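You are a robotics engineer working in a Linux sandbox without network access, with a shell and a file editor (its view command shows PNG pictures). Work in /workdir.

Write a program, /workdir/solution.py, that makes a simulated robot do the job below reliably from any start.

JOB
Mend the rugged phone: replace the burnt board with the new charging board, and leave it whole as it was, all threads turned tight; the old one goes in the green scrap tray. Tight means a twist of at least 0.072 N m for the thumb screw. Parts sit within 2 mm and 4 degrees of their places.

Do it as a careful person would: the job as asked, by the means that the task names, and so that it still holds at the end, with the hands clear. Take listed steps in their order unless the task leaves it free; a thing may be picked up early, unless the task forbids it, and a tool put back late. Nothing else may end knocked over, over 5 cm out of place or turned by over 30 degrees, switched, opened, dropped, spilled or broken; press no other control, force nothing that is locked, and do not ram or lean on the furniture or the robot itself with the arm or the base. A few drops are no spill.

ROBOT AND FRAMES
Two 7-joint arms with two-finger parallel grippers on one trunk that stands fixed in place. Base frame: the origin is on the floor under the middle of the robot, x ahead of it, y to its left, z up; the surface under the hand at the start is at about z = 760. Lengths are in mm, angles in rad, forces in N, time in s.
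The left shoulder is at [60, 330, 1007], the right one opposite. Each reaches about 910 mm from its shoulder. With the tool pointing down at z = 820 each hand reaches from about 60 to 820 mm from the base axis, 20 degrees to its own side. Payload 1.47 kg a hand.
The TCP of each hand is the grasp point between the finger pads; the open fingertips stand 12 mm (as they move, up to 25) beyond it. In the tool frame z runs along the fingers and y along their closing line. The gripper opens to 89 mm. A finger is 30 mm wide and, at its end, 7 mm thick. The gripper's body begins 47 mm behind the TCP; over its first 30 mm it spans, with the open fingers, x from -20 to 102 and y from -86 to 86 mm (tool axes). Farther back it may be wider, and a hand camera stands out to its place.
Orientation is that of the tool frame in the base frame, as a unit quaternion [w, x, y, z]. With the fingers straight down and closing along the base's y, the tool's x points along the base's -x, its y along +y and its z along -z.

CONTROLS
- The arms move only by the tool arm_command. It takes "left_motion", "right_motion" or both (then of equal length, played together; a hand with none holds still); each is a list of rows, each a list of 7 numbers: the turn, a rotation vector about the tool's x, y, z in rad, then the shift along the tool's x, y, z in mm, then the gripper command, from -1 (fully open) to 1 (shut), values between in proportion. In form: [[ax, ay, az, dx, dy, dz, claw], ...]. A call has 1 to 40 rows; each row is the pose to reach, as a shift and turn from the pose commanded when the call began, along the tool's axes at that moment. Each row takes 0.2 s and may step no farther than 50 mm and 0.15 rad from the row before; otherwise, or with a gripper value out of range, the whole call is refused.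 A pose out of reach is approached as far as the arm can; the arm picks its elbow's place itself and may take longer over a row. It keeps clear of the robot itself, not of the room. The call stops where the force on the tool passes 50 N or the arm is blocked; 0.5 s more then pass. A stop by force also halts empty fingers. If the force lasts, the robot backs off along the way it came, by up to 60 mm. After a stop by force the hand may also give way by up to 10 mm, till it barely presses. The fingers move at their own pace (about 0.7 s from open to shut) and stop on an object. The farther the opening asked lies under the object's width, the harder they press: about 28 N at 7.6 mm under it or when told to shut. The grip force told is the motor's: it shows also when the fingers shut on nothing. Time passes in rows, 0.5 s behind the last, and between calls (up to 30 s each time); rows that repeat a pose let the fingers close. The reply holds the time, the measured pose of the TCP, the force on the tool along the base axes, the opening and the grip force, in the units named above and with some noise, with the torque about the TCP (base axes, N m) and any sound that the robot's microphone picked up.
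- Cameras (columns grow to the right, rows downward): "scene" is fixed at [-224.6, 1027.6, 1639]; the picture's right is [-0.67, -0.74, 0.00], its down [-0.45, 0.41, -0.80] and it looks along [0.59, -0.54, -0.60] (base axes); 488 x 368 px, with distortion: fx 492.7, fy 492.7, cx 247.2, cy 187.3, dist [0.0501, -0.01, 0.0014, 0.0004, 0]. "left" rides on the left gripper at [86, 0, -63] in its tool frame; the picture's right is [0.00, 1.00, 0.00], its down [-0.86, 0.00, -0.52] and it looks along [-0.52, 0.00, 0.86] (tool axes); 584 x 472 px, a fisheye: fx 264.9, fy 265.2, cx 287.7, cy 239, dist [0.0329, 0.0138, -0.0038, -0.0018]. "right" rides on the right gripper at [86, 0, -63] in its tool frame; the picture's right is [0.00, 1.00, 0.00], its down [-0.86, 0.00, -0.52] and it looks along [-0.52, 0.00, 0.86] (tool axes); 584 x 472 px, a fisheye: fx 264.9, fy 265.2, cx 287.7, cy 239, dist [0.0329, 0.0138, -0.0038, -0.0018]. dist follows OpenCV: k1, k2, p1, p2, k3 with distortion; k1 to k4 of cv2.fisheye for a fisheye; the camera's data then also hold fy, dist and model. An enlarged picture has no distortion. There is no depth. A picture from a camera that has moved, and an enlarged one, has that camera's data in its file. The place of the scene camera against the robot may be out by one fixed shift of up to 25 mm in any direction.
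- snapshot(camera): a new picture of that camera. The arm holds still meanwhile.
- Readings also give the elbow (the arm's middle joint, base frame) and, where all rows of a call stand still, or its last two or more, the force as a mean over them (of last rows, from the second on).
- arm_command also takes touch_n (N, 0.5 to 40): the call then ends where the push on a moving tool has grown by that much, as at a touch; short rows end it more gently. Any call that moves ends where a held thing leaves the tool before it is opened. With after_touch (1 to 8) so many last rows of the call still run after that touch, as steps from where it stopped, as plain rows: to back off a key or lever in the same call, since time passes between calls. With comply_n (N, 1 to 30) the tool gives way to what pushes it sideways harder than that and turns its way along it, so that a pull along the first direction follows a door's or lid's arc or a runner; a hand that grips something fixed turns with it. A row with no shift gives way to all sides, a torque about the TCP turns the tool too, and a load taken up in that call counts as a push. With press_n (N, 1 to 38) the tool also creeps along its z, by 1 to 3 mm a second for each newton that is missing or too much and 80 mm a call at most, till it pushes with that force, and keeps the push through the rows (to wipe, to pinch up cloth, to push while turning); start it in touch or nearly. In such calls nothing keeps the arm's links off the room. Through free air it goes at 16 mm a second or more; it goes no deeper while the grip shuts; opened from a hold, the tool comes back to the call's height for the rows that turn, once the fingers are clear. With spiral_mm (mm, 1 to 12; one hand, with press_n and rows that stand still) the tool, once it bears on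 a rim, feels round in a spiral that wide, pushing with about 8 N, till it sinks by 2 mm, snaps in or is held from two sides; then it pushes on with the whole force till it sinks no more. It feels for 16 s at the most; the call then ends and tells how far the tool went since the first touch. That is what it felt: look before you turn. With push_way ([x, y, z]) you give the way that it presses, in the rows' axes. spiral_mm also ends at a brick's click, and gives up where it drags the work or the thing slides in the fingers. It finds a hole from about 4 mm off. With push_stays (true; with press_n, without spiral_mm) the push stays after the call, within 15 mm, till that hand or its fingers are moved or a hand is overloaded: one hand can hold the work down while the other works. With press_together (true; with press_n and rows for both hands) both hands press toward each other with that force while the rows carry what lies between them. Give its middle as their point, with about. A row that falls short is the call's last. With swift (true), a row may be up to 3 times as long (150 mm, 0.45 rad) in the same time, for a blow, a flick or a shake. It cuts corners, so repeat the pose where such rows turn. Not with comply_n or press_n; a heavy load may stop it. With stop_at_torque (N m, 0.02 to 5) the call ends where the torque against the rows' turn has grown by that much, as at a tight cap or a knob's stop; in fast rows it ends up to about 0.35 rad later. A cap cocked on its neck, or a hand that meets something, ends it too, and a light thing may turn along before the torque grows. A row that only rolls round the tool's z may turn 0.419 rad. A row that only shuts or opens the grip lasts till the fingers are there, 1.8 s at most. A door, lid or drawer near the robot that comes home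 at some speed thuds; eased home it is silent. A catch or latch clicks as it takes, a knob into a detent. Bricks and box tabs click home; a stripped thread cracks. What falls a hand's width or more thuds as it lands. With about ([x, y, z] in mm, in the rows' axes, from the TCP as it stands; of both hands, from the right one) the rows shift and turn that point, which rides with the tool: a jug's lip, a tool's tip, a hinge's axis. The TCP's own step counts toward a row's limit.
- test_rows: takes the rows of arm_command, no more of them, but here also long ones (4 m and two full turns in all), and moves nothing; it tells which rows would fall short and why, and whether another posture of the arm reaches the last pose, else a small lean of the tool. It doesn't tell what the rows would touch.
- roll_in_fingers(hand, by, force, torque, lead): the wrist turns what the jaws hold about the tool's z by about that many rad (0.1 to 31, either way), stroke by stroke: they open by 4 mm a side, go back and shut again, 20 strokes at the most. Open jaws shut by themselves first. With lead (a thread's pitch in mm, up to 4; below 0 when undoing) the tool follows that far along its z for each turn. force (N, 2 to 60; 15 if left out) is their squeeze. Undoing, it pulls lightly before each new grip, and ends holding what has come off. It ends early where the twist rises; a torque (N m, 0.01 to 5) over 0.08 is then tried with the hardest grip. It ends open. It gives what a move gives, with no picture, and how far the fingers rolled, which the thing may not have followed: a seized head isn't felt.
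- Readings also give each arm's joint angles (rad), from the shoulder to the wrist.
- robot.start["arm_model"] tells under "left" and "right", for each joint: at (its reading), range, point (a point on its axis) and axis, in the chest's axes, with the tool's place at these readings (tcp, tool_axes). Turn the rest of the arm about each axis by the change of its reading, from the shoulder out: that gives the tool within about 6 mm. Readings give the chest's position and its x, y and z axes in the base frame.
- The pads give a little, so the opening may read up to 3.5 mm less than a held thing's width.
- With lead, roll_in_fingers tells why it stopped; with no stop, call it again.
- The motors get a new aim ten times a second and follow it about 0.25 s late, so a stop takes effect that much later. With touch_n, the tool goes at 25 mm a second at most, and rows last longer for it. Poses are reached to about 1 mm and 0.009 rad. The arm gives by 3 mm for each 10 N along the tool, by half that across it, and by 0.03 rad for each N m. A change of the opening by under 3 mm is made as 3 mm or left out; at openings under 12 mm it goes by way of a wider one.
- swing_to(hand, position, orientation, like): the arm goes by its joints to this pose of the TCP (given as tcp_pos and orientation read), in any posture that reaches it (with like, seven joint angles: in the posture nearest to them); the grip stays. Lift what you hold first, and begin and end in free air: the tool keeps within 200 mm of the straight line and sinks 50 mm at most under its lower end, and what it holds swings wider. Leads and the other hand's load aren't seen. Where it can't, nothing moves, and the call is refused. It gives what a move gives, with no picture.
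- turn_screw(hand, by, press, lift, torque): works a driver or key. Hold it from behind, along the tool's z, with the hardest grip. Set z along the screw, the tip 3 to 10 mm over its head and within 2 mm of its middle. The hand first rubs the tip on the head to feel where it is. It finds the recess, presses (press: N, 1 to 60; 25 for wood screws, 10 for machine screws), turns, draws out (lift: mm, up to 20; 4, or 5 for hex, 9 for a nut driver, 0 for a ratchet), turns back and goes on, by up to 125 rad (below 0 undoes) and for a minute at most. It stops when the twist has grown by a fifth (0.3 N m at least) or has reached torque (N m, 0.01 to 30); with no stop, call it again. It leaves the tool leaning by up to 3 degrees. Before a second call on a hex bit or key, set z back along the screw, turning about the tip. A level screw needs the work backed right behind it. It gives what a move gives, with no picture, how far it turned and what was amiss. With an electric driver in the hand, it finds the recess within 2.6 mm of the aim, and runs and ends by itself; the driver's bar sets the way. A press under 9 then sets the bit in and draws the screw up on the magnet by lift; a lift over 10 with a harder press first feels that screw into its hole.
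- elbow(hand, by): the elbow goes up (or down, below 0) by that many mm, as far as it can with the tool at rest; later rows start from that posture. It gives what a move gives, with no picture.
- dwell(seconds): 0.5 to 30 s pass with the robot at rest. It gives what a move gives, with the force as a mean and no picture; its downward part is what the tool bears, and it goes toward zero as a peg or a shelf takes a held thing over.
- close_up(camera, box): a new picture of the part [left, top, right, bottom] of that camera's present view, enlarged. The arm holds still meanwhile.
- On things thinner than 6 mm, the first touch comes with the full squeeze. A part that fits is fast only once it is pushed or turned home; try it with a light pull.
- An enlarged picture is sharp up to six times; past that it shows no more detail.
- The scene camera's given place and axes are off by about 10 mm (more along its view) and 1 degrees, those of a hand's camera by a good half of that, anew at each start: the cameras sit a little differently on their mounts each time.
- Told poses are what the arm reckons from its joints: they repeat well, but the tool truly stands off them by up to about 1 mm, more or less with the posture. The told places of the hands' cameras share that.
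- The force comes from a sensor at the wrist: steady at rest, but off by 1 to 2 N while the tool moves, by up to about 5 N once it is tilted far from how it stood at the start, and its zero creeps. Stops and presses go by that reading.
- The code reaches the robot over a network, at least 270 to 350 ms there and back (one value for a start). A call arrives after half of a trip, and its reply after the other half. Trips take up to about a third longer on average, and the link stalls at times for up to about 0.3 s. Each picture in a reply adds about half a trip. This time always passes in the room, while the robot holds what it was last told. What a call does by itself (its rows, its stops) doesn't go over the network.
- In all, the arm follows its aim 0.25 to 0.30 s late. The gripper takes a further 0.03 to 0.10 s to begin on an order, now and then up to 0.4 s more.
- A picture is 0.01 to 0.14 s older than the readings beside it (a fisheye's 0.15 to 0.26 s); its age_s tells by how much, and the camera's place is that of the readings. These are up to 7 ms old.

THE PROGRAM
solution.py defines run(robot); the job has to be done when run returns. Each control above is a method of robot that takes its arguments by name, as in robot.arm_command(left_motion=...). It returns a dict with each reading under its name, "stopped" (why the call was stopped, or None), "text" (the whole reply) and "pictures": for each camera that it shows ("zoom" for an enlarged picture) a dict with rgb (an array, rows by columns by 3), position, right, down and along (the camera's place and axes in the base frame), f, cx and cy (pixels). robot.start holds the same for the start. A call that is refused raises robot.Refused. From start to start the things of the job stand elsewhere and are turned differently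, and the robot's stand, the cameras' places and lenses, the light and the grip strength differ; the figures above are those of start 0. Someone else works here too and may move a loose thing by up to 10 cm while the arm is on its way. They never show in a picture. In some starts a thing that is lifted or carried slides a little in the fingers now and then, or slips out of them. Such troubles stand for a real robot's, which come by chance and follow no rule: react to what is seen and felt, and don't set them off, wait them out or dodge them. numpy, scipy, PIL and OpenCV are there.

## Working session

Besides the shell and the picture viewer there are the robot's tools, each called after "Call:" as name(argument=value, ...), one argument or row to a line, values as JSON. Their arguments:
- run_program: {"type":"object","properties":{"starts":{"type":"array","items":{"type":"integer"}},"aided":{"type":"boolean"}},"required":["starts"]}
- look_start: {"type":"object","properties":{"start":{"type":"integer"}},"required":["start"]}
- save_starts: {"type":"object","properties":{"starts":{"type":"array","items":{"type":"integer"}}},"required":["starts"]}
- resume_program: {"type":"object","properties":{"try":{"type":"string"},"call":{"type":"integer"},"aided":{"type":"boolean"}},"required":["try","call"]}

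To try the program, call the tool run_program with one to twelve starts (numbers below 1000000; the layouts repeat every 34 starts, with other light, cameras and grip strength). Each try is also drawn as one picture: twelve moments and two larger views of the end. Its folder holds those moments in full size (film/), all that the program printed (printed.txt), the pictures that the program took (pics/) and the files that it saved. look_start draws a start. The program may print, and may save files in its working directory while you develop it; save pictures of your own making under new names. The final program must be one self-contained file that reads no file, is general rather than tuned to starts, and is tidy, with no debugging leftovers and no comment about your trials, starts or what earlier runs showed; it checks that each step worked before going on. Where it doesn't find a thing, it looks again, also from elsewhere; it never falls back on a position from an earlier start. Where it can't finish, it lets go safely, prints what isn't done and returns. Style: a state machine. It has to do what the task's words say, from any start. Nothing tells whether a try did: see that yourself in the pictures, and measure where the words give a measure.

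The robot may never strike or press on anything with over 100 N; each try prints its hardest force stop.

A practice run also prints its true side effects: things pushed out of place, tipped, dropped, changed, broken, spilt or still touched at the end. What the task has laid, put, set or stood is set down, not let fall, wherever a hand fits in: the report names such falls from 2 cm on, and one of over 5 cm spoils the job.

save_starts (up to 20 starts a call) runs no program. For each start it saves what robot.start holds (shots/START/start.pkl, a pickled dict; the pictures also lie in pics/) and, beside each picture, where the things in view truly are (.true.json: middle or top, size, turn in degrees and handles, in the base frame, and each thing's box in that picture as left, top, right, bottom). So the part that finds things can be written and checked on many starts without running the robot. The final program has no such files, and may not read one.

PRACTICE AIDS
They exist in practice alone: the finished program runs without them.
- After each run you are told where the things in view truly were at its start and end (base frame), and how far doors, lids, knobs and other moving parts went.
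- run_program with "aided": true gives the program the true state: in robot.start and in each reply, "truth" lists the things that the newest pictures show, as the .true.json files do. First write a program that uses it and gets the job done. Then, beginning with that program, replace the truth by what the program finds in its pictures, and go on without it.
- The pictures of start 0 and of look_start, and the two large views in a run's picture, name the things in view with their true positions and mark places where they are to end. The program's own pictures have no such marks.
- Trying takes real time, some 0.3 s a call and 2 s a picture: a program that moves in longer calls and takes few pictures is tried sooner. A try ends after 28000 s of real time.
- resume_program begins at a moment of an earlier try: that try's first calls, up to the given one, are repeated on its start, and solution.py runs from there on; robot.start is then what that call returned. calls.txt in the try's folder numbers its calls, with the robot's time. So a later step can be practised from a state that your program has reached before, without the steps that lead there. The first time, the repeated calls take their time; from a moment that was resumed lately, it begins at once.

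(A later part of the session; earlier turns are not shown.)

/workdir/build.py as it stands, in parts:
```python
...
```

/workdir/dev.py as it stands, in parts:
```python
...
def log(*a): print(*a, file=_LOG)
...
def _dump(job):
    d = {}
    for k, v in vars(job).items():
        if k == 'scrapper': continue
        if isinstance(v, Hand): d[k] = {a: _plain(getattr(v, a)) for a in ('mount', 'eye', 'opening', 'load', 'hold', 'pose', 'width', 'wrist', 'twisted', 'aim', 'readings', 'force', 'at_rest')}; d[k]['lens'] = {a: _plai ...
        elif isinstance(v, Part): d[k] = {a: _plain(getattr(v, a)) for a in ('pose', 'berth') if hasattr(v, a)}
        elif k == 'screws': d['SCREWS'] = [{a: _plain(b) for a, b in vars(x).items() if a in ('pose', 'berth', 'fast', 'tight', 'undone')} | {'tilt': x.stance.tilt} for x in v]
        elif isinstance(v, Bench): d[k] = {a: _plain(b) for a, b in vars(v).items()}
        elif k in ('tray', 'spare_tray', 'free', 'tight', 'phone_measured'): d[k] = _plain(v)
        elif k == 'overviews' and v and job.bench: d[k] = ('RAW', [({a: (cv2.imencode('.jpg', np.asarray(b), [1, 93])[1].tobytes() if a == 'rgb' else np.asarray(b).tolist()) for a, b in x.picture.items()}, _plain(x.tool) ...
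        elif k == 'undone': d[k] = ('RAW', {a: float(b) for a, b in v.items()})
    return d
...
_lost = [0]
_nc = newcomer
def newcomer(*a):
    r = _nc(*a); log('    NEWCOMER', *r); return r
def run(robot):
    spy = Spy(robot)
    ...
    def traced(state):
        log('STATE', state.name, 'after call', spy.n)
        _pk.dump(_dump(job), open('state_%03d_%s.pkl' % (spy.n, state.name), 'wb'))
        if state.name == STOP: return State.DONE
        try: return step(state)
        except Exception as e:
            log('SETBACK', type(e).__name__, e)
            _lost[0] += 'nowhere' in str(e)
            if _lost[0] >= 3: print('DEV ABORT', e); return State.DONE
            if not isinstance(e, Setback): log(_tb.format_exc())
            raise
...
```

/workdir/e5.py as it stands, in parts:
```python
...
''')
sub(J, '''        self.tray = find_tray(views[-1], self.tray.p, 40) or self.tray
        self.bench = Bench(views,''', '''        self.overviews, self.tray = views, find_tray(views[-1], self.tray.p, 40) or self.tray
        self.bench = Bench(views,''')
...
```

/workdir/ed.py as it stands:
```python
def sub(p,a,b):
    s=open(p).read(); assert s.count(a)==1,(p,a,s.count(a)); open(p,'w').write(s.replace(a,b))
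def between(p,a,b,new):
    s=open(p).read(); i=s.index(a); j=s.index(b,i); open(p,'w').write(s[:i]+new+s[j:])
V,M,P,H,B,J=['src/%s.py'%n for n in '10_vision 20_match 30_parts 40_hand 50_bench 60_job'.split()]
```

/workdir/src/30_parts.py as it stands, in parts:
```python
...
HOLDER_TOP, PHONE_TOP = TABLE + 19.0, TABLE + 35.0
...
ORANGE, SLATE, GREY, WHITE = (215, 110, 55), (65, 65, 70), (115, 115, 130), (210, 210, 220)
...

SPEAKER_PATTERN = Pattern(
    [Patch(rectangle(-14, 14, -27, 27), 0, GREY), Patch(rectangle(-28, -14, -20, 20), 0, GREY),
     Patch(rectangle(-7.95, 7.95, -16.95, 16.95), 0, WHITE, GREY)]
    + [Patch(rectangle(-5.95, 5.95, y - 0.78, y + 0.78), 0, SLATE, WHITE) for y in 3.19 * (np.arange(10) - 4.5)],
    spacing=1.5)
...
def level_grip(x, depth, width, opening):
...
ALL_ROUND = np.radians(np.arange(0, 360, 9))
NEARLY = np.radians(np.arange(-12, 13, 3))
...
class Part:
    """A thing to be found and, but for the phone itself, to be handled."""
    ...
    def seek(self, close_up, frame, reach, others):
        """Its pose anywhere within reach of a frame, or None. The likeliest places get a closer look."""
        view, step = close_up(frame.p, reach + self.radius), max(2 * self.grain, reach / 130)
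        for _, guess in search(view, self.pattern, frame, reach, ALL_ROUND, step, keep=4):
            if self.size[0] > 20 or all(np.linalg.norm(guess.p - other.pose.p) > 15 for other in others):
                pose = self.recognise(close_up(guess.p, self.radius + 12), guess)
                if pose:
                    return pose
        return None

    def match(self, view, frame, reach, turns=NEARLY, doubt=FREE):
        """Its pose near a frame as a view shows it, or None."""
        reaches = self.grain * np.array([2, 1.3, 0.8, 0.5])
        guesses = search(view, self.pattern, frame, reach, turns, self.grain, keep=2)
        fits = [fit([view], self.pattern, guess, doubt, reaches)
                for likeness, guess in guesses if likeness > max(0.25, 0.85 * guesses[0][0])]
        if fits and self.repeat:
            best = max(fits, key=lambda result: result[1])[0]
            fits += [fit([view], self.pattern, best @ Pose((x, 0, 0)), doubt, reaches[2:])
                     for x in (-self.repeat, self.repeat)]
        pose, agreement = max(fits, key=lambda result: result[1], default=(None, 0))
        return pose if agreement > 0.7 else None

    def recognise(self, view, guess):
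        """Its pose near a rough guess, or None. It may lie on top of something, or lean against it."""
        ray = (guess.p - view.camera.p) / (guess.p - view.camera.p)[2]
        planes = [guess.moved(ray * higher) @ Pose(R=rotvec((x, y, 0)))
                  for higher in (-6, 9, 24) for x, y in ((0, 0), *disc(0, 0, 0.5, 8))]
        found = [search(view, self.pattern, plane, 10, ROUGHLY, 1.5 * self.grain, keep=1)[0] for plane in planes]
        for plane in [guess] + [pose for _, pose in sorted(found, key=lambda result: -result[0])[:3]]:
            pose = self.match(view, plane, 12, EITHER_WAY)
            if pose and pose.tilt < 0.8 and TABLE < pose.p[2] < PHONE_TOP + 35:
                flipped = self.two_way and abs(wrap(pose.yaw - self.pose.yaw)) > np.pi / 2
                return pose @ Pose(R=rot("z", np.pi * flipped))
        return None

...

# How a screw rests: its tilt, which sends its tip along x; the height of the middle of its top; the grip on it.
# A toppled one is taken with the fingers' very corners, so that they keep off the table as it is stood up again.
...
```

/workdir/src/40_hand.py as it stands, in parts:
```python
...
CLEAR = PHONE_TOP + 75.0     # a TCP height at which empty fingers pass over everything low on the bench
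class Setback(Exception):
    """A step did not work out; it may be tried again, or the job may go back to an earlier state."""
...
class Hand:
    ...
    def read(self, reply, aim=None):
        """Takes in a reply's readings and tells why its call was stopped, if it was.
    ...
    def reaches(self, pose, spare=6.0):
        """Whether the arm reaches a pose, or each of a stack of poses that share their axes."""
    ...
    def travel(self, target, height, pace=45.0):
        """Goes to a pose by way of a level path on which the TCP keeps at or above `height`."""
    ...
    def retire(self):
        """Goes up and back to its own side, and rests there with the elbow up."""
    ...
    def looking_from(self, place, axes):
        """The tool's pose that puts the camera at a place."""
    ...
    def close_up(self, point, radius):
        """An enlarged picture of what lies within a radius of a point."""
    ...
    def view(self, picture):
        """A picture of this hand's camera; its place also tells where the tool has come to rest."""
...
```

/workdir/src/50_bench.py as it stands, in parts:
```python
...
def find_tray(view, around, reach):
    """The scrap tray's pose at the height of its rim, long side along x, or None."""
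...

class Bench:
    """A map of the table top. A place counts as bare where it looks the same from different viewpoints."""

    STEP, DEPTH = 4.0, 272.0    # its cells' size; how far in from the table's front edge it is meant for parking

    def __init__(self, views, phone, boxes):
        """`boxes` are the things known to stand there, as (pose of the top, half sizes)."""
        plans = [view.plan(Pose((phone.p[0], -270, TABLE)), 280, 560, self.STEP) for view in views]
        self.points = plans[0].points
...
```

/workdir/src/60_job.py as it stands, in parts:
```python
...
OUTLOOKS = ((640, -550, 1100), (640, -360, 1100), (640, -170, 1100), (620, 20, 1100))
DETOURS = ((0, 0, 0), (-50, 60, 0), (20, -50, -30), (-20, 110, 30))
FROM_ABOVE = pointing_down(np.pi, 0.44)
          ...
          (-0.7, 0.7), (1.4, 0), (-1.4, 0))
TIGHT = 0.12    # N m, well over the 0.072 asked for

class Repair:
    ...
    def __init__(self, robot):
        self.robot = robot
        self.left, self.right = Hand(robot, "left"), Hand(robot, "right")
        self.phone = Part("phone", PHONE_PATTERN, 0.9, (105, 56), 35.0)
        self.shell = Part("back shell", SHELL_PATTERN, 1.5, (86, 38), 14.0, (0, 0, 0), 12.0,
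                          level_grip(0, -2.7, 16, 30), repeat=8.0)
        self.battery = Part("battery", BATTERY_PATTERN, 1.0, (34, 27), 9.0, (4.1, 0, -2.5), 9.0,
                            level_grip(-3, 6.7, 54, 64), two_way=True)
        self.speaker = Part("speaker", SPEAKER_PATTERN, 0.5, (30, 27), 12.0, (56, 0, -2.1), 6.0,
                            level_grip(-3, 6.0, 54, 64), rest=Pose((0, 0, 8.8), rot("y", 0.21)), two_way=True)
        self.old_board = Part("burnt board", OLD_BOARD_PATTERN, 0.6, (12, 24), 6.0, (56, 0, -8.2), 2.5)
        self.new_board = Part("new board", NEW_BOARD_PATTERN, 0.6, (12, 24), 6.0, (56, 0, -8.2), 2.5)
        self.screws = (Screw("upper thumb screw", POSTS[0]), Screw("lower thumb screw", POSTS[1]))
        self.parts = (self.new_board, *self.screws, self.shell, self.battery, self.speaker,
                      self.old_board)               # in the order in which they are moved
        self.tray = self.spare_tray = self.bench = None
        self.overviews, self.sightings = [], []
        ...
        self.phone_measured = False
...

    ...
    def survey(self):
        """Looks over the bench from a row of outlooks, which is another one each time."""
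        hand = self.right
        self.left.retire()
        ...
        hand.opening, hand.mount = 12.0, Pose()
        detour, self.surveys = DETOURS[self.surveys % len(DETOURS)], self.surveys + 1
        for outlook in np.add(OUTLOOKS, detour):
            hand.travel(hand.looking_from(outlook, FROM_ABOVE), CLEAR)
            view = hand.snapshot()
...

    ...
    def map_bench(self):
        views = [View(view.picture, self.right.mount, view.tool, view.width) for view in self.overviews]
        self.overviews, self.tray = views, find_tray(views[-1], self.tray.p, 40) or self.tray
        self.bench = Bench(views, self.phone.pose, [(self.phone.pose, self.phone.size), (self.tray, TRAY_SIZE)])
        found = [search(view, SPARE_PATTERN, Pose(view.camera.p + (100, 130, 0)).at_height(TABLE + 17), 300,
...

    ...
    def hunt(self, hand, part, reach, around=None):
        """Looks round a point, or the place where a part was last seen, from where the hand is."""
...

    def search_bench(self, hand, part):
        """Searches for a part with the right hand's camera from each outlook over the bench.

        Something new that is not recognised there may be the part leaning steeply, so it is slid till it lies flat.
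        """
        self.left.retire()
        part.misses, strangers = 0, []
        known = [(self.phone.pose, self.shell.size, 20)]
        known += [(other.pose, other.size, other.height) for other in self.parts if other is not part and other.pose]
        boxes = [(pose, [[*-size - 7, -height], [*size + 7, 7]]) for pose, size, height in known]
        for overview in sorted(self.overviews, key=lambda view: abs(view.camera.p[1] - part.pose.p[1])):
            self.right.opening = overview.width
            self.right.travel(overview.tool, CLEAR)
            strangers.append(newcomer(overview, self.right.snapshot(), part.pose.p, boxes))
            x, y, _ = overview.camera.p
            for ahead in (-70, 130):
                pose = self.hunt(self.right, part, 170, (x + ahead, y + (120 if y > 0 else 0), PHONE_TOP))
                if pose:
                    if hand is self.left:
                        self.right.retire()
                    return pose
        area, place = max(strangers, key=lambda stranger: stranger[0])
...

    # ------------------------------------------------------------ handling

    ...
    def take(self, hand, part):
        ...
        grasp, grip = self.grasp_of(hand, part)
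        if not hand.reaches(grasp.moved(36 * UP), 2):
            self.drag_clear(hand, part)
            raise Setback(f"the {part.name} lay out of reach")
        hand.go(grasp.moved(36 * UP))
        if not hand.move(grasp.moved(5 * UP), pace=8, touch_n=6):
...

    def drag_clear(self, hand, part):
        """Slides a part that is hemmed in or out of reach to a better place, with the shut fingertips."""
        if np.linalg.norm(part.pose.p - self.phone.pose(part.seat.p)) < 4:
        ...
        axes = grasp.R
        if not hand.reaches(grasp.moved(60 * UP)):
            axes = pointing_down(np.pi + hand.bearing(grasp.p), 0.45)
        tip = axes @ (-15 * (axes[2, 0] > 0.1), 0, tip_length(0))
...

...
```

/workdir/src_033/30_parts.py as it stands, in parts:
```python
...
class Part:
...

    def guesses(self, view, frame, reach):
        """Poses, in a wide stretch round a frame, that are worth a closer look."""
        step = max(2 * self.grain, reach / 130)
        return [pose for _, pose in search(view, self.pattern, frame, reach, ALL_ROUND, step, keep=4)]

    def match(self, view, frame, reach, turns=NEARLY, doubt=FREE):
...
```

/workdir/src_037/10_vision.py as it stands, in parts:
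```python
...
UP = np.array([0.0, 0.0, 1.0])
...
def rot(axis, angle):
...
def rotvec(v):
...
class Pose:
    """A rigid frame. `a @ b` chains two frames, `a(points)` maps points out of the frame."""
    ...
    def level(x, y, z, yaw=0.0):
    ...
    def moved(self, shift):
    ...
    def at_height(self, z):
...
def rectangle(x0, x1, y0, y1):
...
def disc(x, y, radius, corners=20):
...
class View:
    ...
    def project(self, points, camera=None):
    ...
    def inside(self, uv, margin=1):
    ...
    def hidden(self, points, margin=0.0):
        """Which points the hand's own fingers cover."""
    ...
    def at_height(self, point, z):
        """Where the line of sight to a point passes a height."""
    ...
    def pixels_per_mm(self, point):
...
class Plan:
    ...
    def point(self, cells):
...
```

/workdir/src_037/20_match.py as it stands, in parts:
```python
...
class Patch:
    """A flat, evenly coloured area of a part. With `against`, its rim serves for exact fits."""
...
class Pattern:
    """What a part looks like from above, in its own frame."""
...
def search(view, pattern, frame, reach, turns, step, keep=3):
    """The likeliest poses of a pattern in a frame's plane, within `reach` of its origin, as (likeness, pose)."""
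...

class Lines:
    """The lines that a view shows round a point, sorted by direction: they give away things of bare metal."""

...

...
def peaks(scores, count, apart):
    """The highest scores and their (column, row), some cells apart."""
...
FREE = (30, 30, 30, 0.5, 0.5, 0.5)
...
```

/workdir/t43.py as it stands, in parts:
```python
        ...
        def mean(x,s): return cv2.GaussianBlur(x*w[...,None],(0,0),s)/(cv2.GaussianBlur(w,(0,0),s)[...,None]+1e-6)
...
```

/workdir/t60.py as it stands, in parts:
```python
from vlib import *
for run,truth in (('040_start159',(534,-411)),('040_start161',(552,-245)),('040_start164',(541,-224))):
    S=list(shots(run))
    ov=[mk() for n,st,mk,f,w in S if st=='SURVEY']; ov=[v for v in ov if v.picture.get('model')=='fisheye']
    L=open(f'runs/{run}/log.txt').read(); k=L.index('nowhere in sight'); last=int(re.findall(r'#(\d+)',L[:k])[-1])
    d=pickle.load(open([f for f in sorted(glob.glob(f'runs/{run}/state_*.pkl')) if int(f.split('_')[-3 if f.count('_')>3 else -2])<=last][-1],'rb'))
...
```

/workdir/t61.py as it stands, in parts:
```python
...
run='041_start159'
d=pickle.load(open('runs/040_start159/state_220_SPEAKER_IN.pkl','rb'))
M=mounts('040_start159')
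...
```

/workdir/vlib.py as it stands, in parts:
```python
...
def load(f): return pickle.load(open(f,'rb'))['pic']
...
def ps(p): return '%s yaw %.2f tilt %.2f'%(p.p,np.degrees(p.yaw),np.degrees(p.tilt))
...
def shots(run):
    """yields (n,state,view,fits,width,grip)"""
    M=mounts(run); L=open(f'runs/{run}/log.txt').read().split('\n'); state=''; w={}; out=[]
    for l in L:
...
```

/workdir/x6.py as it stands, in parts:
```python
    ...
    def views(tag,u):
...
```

View /workdir/v/a.png

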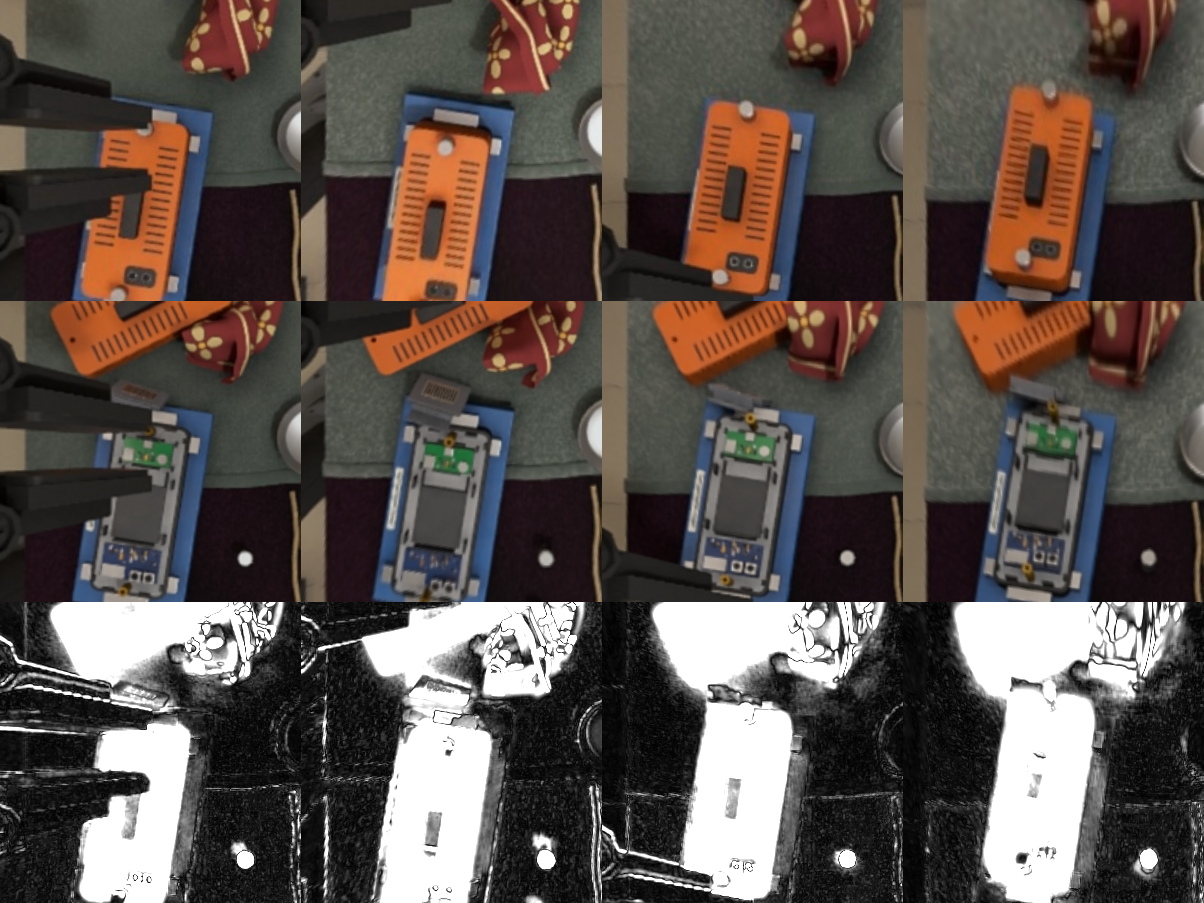

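```bash
cd /workdir && cat > e7.py <<'EOF'
from ed import *
between(B, "def newcomer(", "class Bench:", "")
between(J, "    def search_bench(self, hand, part):", "    # ------------------------------------------------------------ handling", '''    def search_bench(self, hand, part):
        """Searches for a part with the right hand's camera from each outlook over the bench."""
        self.left.retire()
        part.misses = 0
        for x, y, z in sorted(self.outlooks(), key=lambda outlook: abs(outlook[1] - part.pose.p[1])):
            self.right.opening = 12.0
            self.right.travel(self.right.looking_from(np.array((x, y, z)), FROM_ABOVE), CLEAR)
            for ahead in (-70, 130):
                pose = self.hunt(self.right, part, 170, (x + ahead, y + (120 if y > 0 else 0), PHONE_TOP))
                if pose:
                    if hand is self.left:
                        self.right.retire()
                    return pose
        raise Setback(f"the {part.name} is nowhere in sight")

    def outlooks(self):
        """A row of places for the camera over the bench, which is another one each time."""
        self.surveys += 1
        return np.add(OUTLOOKS, DETOURS[(self.surveys - 1) % len(DETOURS)])

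''')
sub(J, '''        self.overviews, self.tray = views, find_tray(views[-1], self.tray.p, 40) or self.tray
''', '''        self.tray = find_tray(views[-1], self.tray.p, 40) or self.tray
''')
sub(J, '''        detour, self.surveys = DETOURS[self.surveys % len(DETOURS)], self.surveys + 1
        for outlook in np.add(OUTLOOKS, detour):
''', '''        for outlook in self.outlooks():
''')
sub(J, '''        """Looks over the bench from a row of outlooks, which is another one each time."""
''', '')
s=open('dev.py').read()
s=s.replace("_nc = newcomer\ndef newcomer(*a):\n    r = _nc(*a); log('    NEWCOMER', *r); return r\n","")
s=s.replace("elif k == 'overviews' and v and job.bench:","elif False:").replace("_lost[0] >= 3","_lost[0] >= 2")
open('dev.py','w').write(s)
EOF
python3 e7.py; cat > t62.py <<'EOF'
from vlib import *
DULL=Pattern([Patch(rectangle(-12, 12, -24, 24), 0, GREY)]+[Patch(rectangle(-5.95, 5.95, y - 0.78, y + 0.78), 0, (45,42,45)) for y in 3.19 * (np.arange(10) - 4.5)], spacing=1.5)
sp=Part("speaker", SPEAKER_PATTERN, 0.5, (30, 27), 12.0, two_way=True)
for run,truth,first in (('040_start159',(536,-420,777),228),('040_start164',(535,-228,778),245)):
    L=open(f'runs/{run}/log.txt').read(); k=L.index('nowhere in sight'); last=int(re.findall(r'#(\d+)',L[:k])[-1])
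    truth=np.array(truth,float)
    for n,st,mk,f,w in shots(run):
        if not first<=n<=last: continue
        v=mk(); uv=v.project(truth)
        span=v.rgb.shape[0]/v.pixels_per_mm(truth)
        if span<150 or not v.inside(uv,20)[0] or v.hidden(truth[None])[0]: continue
        c=v.at_height(v.camera.p+v.camera.R[:,2],780); reach=min(span/2-30,170); step=max(1,reach/130)
        t=time.time()
        out=[]
        for planes in ([(0,0)],disc(0,0,0.6,6)):
            r=[x for a,b in planes for x in search(v,DULL,Pose(c,rotvec((a,b,0))),reach,ALL_ROUND[:20],step,keep=4)]
            r.sort(key=lambda x:-x[0])
            d=[np.linalg.norm((v.at_height(p.p,778)-truth)[:2]) for l,p in r]
            hit=next((i for i,x in enumerate(d) if x<14),None)
            out.append('rank %s lik %s top %.2f'%(hit,None if hit is None else round(r[hit][0],2),r[0][0]))
        print(run[-3:],n,v.camera.p.round(),'reach %.0f px/mm %.1f'%(reach,v.pixels_per_mm(truth)),out,'%.1fs'%(time.time()-t))
EOF
python3 t62.py
```

```text
159 228 [ 534. -273.  938.] reach 88 px/mm 2.5 ['rank None lik None top 0.61', 'rank None lik None top 0.63'] 1.9s
159 235 [ 533. -273. 1048.] reach 170 px/mm 1.1 ['rank None lik None top 0.58', 'rank None lik None top 0.61'] 4.5s
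159 242 [ 533. -273. 1148.] reach 170 px/mm 0.7 ['rank None lik None top 0.54', 'rank None lik None top 0.59'] 4.4s
159 249 [ 642. -359. 1093.] reach 170 px/mm 1.1 ['rank None lik None top 0.53', 'rank None lik None top 0.60'] 4.4s
159 254 [ 642. -359. 1093.] reach 170 px/mm 0.9 ['rank None lik None top 0.54', 'rank None lik None top 0.59'] 4.4s
159 278 [ 643. -168. 1092.] reach 170 px/mm 0.8 ['rank None lik None top 0.54', 'rank None lik None top 0.63'] 4.5s
164 245 [ 573. -112.  941.] reach 77 px/mm 2.7 ['rank None lik None top 0.52', 'rank None lik None top 0.60'] 1.6s
164 252 [ 573. -111. 1050.] reach 170 px/mm 1.2 ['rank None lik None top 0.53', 'rank None lik None top 0.61'] 4.4s
164 259 [ 573. -111. 1150.] reach 170 px/mm 0.7 ['rank None lik None top 0.54', 'rank None lik None top 0.60'] 4.4s
164 266 [ 642. -172. 1094.] reach 170 px/mm 1.1 ['rank None lik None top 0.52', 'rank 19 lik 0.52 top 0.58'] 4.5s
164 271 [ 642. -172. 1094.] reach 170 px/mm 0.9 ['rank None lik None top 0.53', 'rank 17 lik 0.53 top 0.59'] 4.4s
```

```bash
cd /workdir && cat > t63.py <<'EOF'
from vlib import *
def search_slots(view, period, frame, reach, keep):
    step=period/4
    plan=view.plan(frame,reach+10,reach+10,step)
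    g=np.log(plan.rgb.mean(2)+20)
    band=cv2.GaussianBlur(g,(0,0),0.5)-cv2.GaussianBlur(g,(0,0),1.6)
    best,arg=0,0
    yy,xx=np.mgrid[-24:25,-24:25]*step
    total=np.sqrt(cv2.GaussianBlur(band**2,(0,0),7/step))+0.02
    for a in np.radians(np.arange(0,180,10)):
        u=xx*np.cos(a)+yy*np.sin(a); w=-xx*np.sin(a)+yy*np.cos(a)
        env=np.exp(-w**2/(2*7**2)-u**2/(2*3.5**2)); env/=env.sum()
        for p in period*np.array([.7,.8,.9,1,1.12]):
            e=np.hypot(*(cv2.filter2D(band,-1,(env*f(2*np.pi*w/p)).astype(np.float32)) for f in (np.cos,np.sin)))/total
            arg=np.where(e>best,a,arg); best=np.maximum(best,e)
    best=np.where(plan.seen,best,0)
    return [(l,Pose(plan.point(c)[0],frame.R@rot('z',arg[c[::-1]]))) for l,c in peaks(best,keep,20/step)]
sp=Part("speaker", SPEAKER_PATTERN, 0.5, (30, 27), 12.0, two_way=True); sp.pose=Pose.level(0,0,0,-1.5)
for run,truth,first in (('040_start159',(536,-420,777),228),('040_start164',(535,-228,778),245)):
    L=open(f'runs/{run}/log.txt').read(); k=L.index('nowhere in sight'); last=int(re.findall(r'#(\d+)',L[:k])[-1])
    truth=np.array(truth,float)
    for n,st,mk,f,w in shots(run):
        if not first<=n<=last: continue
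        v=mk(); uv=v.project(truth)
        span=v.rgb.shape[0]/v.pixels_per_mm(truth)
        if span<150 or not v.inside(uv,20)[0] or v.hidden(truth[None])[0]: continue
        c=v.at_height(v.camera.p+v.camera.R[:,2],780); reach=min(span/2-30,170)
        t=time.time()
        r=search_slots(v,3.19,Pose(c),reach,4)
        d=[np.linalg.norm((v.at_height(p.p,778)-truth)[:2]) for l,p in r]
        print(run[-3:],n,v.rgb.shape,v.camera.p.round(),'px/mm %.1f'%(v.pixels_per_mm(truth)),[(round(l,2),round(x)) for (l,p),x in zip(r,d)],'%.1fs'%(time.time()-t))
        if d[0]<14:
            q=sp.recognise(v,r[0][1]); print('     ',ps(r[0][1]),'->',q and ps(q))
EOF
python3 t63.py
```

```text
159 228 (584, 584, 3) [ 534. -273.  938.] px/mm 2.5 [(0.34, 69), (0.26, 144), (0.25, 147), (0.25, 50)] 1.8s
159 235 (584, 584, 3) [ 533. -273. 1048.] px/mm 1.1 [(0.3, 72), (0.29, 49), (0.27, 120), (0.27, 190)] 4.2s
159 242 (584, 584, 3) [ 533. -273. 1148.] px/mm 0.7 [(0.2, 30), (0.2, 5), (0.18, 206), (0.18, 49)] 4.0s
159 249 (584, 584, 3) [ 642. -359. 1093.] px/mm 1.1 [(0.48, 5), (0.33, 126), (0.32, 220), (0.31, 171)] 3.7s
      [ 541.97 -418.88  780.  ] yaw 130.00 tilt 0.00 -> None
159 254 (584, 584, 3) [ 642. -359. 1093.] px/mm 0.9 [(0.43, 5), (0.3, 202), (0.3, 319), (0.29, 132)] 3.6s
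      [ 541.16 -418.86  780.  ] yaw 130.00 tilt 0.00 -> None
159 278 (584, 584, 3) [ 643. -168. 1092.] px/mm 0.8 [(0.32, 69), (0.3, 215), (0.3, 408), (0.29, 334)] 3.9s
164 245 (584, 584, 3) [ 573. -112.  941.] px/mm 2.7 [(0.37, 5), (0.36, 60), (0.28, 33), (0.26, 77)] 0.7s
      [ 537.08 -231.12  780.  ] yaw 80.00 tilt 0.00 -> [ 531.3  -227.94  778.9 ] yaw -102.93 tilt 33.44
164 252 (584, 584, 3) [ 573. -111. 1050.] px/mm 1.2 [(0.5, 2), (0.35, 62), (0.32, 21), (0.31, 161)] 4.1s
      [ 534.77 -229.52  780.  ] yaw 80.00 tilt 0.00 -> None
164 259 (584, 584, 3) [ 573. -111. 1150.] px/mm 0.7 [(0.39, 10), (0.27, 11), (0.25, 66), (0.23, 169)] 3.8s
      [ 543.05 -232.86  780.  ] yaw 70.00 tilt 0.00 -> None
164 266 (584, 584, 3) [ 642. -172. 1094.] px/mm 1.1 [(0.46, 5), (0.33, 168), (0.33, 103), (0.33, 161)] 3.8s
      [ 538.76 -232.13  780.  ] yaw 90.00 tilt 0.00 -> None
164 271 (584, 584, 3) [ 642. -172. 1094.] px/mm 0.9 [(0.4, 7), (0.34, 160), (0.34, 103), (0.34, 160)] 3.9s
      [ 540.36 -232.94  780.  ] yaw 90.00 tilt 0.00 -> None
```

```bash
cd /workdir && sed -i 's/rectangle(-12, 12, -24, 24), 0, GREY)/rectangle(-7, 7, -17, 17), 0, (110,110,110))/; s/(45,42,45)/(45,45,45)/; s/disc(0,0,0.6,6))/[(0,0),*disc(0,0,0.6,4)])/' t62.py && python3 t62.py
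```

```text
159 228 [ 534. -273.  938.] reach 88 px/mm 2.5 ['rank None lik None top 0.45', 'rank None lik None top 0.47'] 1.4s
159 235 [ 533. -273. 1048.] reach 170 px/mm 1.1 ['rank None lik None top 0.53', 'rank None lik None top 0.54'] 3.4s
159 242 [ 533. -273. 1148.] reach 170 px/mm 0.7 ['rank None lik None top 0.48', 'rank None lik None top 0.52'] 3.6s
159 249 [ 642. -359. 1093.] reach 170 px/mm 1.1 ['rank None lik None top 0.49', 'rank None lik None top 0.55'] 3.4s
159 254 [ 642. -359. 1093.] reach 170 px/mm 0.9 ['rank None lik None top 0.49', 'rank None lik None top 0.56'] 3.3s
159 278 [ 643. -168. 1092.] reach 170 px/mm 0.8 ['rank None lik None top 0.51', 'rank None lik None top 0.52'] 3.4s
164 245 [ 573. -112.  941.] reach 77 px/mm 2.7 ['rank 2 lik 0.36 top 0.38', 'rank 13 lik 0.36 top 0.43'] 1.1s
164 252 [ 573. -111. 1050.] reach 170 px/mm 1.2 ['rank None lik None top 0.51', 'rank None lik None top 0.59'] 3.3s
164 259 [ 573. -111. 1150.] reach 170 px/mm 0.7 ['rank None lik None top 0.52', 'rank None lik None top 0.60'] 3.3s
164 266 [ 642. -172. 1094.] reach 170 px/mm 1.1 ['rank None lik None top 0.51', 'rank None lik None top 0.54'] 3.3s
164 271 [ 642. -172. 1094.] reach 170 px/mm 0.9 ['rank None lik None top 0.50', 'rank None lik None top 0.53'] 3.4s
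```

```bash
cd /workdir && cat > e8.py <<'EOF'
from ed import *
sub(M, '''class Lines:
''', '''def search_slots(view, period, frame, reach, keep=2):
    """The likeliest poses, as (likeness, pose), of a row of slots along x, however it is lit and foreshortened."""
    step, turns = period / 4, np.radians(np.arange(0, 180, 9))
    plan = view.plan(frame, reach + 10, reach + 10, step)
    shade = np.log(plan.rgb.mean(2) + 20)
    ripple = cv2.GaussianBlur(shade, (0, 0), 0.5) - cv2.GaussianBlur(shade, (0, 0), 1.6)
    ripple *= plan.seen / (np.sqrt(cv2.GaussianBlur(ripple ** 2, (0, 0), 7 / step)) + 0.02)
    rows, columns = np.indices(shade.shape) * step

    def echo(turn, scale):
        phase = np.float32(2 * np.pi / (scale * period) * (rows * np.cos(turn) - columns * np.sin(turn)))
        return np.hypot(*(cv2.GaussianBlur(ripple * wave(phase), (0, 0), 5 / step) for wave in (np.cos, np.sin)))

    echoes = np.array([np.max([echo(turn, scale) for scale in (0.7, 0.8, 0.9, 1, 1.12)], axis=0) for turn in turns])
    return [(likeness, Pose(plan.point((x, y))[0], frame.R @ rot("z", turns[echoes[:, y, x].argmax()])))
            for likeness, (x, y) in peaks(echoes.max(0), keep, 20 / step)]


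class Lines:
''')
sub(P, '''SPEAKER_PATTERN = Pattern(
''', '''GRILLE = 3.19   # from slot to slot
SPEAKER_PATTERN = Pattern(
''')
sub(P, "for y in 3.19 * (np.arange(10) - 4.5)]", "for y in GRILLE * np.arange(-4.5, 5)]")
sub(P, '''        view, step = close_up(frame.p, reach + self.radius), max(2 * self.grain, reach / 130)
        for _, guess in search(view, self.pattern, frame, reach, ALL_ROUND, step, keep=4):
''', '''        for _, guess in self.guesses(close_up(frame.p, reach + self.radius), frame, reach):
''')
sub(P, '''    def match(self, view, frame, reach, turns=NEARLY, doubt=FREE):
''', '''    def guesses(self, view, frame, reach):
        return search(view, self.pattern, frame, reach, ALL_ROUND, max(2 * self.grain, reach / 130), keep=4)

    def match(self, view, frame, reach, turns=NEARLY, doubt=FREE):
''')
sub(P, "pose.tilt < 0.8 and", "pose.tilt < 1.0 and")
sub(P, '''# How a screw rests:''', '''class Speaker(Part):
    """Its grille is bright only while it lies about level; otherwise the slots give it away."""

    def guesses(self, view, frame, reach):
        return super().guesses(view, frame, reach)[:3] + search_slots(view, GRILLE, frame, reach)


# How a screw rests:''')
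sub(J, '''        self.speaker = Part("speaker", SPEAKER_PATTERN, 0.5, (30, 27), 12.0, (56, 0, -2.1), 6.0,
                            level_grip(''', '''        self.speaker = Speaker("speaker", SPEAKER_PATTERN, 0.5, (30, 27), 12.0, (56, 0, -2.1), 6.0,
                               level_grip(''')
sub(J, '''        if not hand.reaches(grasp.moved(36 * UP), 2):
            self.drag_clear(hand, part)
            raise Setback(f"the {part.name} lay out of reach")
''', '''        if part.pose.tilt > STEEP or not hand.reaches(grasp.moved(36 * UP), 2):
            self.drag_clear(hand, part)
            raise Setback(f"the {part.name} lay too steep or too far off to be taken")
''')
sub(J, "        if not hand.reaches(grasp.moved(60 * UP)):\n", "        if part.pose.tilt > STEEP or not hand.reaches(grasp.moved(60 * UP)):\n")
sub(J, '"""Slides a part that is hemmed in or out of reach to a better place, with the shut fingertips."""', '"""Slides a part that is hemmed in, steep or out of reach to a better place, with the shut fingertips."""')
sub(J, "TIGHT = 0.12 ", "STEEP = 0.65    # a part that leans more is slid flat before it is taken\nTIGHT = 0.12 ")
EOF
python3 e8.py && sed -i '/^def search_slots/,/^    return \[(l,Pose/d; s/search_slots(v,3.19,Pose(c),reach,4)/search_slots(v,3.19,Pose(c),reach,3)/' t63.py && python3 t63.py | cut -c1-150 && python3 - <<'EOF'
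import pickle
f='/workdir/runs/040_start164/state_237_SPEAKER_IN.pkl'; d=pickle.load(open(f,'rb')); d.pop('overviews',None); pickle.dump(d,open(f,'wb'))
EOF
python3 build.py dev from=runs/040_start164/state_237_SPEAKER_IN.pkl stop=BATTERY_IN
```

```text
159 228 (584, 584, 3) [ 534. -273.  938.] px/mm 2.5 [(0.48, 151), (0.45, 69), (0.43, 151)] 0.3s
159 235 (584, 584, 3) [ 533. -273. 1048.] px/mm 1.1 [(0.4, 72), (0.34, 241), (0.34, 98)] 1.0s
159 242 (584, 584, 3) [ 533. -273. 1148.] px/mm 0.7 [(0.24, 236), (0.24, 54), (0.23, 30)] 1.0s
159 249 (584, 584, 3) [ 642. -359. 1093.] px/mm 1.1 [(0.45, 125), (0.42, 1), (0.4, 164)] 1.0s
159 254 (584, 584, 3) [ 642. -359. 1093.] px/mm 0.9 [(0.41, 130), (0.38, 168), (0.37, 113)] 0.9s
159 278 (584, 584, 3) [ 643. -168. 1092.] px/mm 0.8 [(0.54, 69), (0.46, 406), (0.43, 390)] 1.0s
164 245 (584, 584, 3) [ 573. -112.  941.] px/mm 2.7 [(0.42, 58), (0.35, 150), (0.35, 78)] 0.2s
164 252 (584, 584, 3) [ 573. -111. 1050.] px/mm 1.2 [(0.44, 3), (0.4, 161), (0.38, 168)] 1.0s
      [ 533.97 -229.52  780.  ] yaw 81.00 tilt 0.00 -> None
164 259 (584, 584, 3) [ 573. -111. 1150.] px/mm 0.7 [(0.37, 10), (0.3, 183), (0.3, 279)] 1.0s
      [ 543.05 -233.65  780.  ] yaw 72.00 tilt 0.00 -> None
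164 266 (584, 584, 3) [ 642. -172. 1094.] px/mm 1.1 [(0.43, 5), (0.43, 169), (0.41, 247)] 0.9s
      [ 537.97 -232.13  780.  ] yaw 90.00 tilt 0.00 -> None
164 271 (584, 584, 3) [ 642. -172. 1094.] px/mm 0.9 [(0.42, 160), (0.41, 170), (0.4, 196)] 0.9s
2023 lines
```

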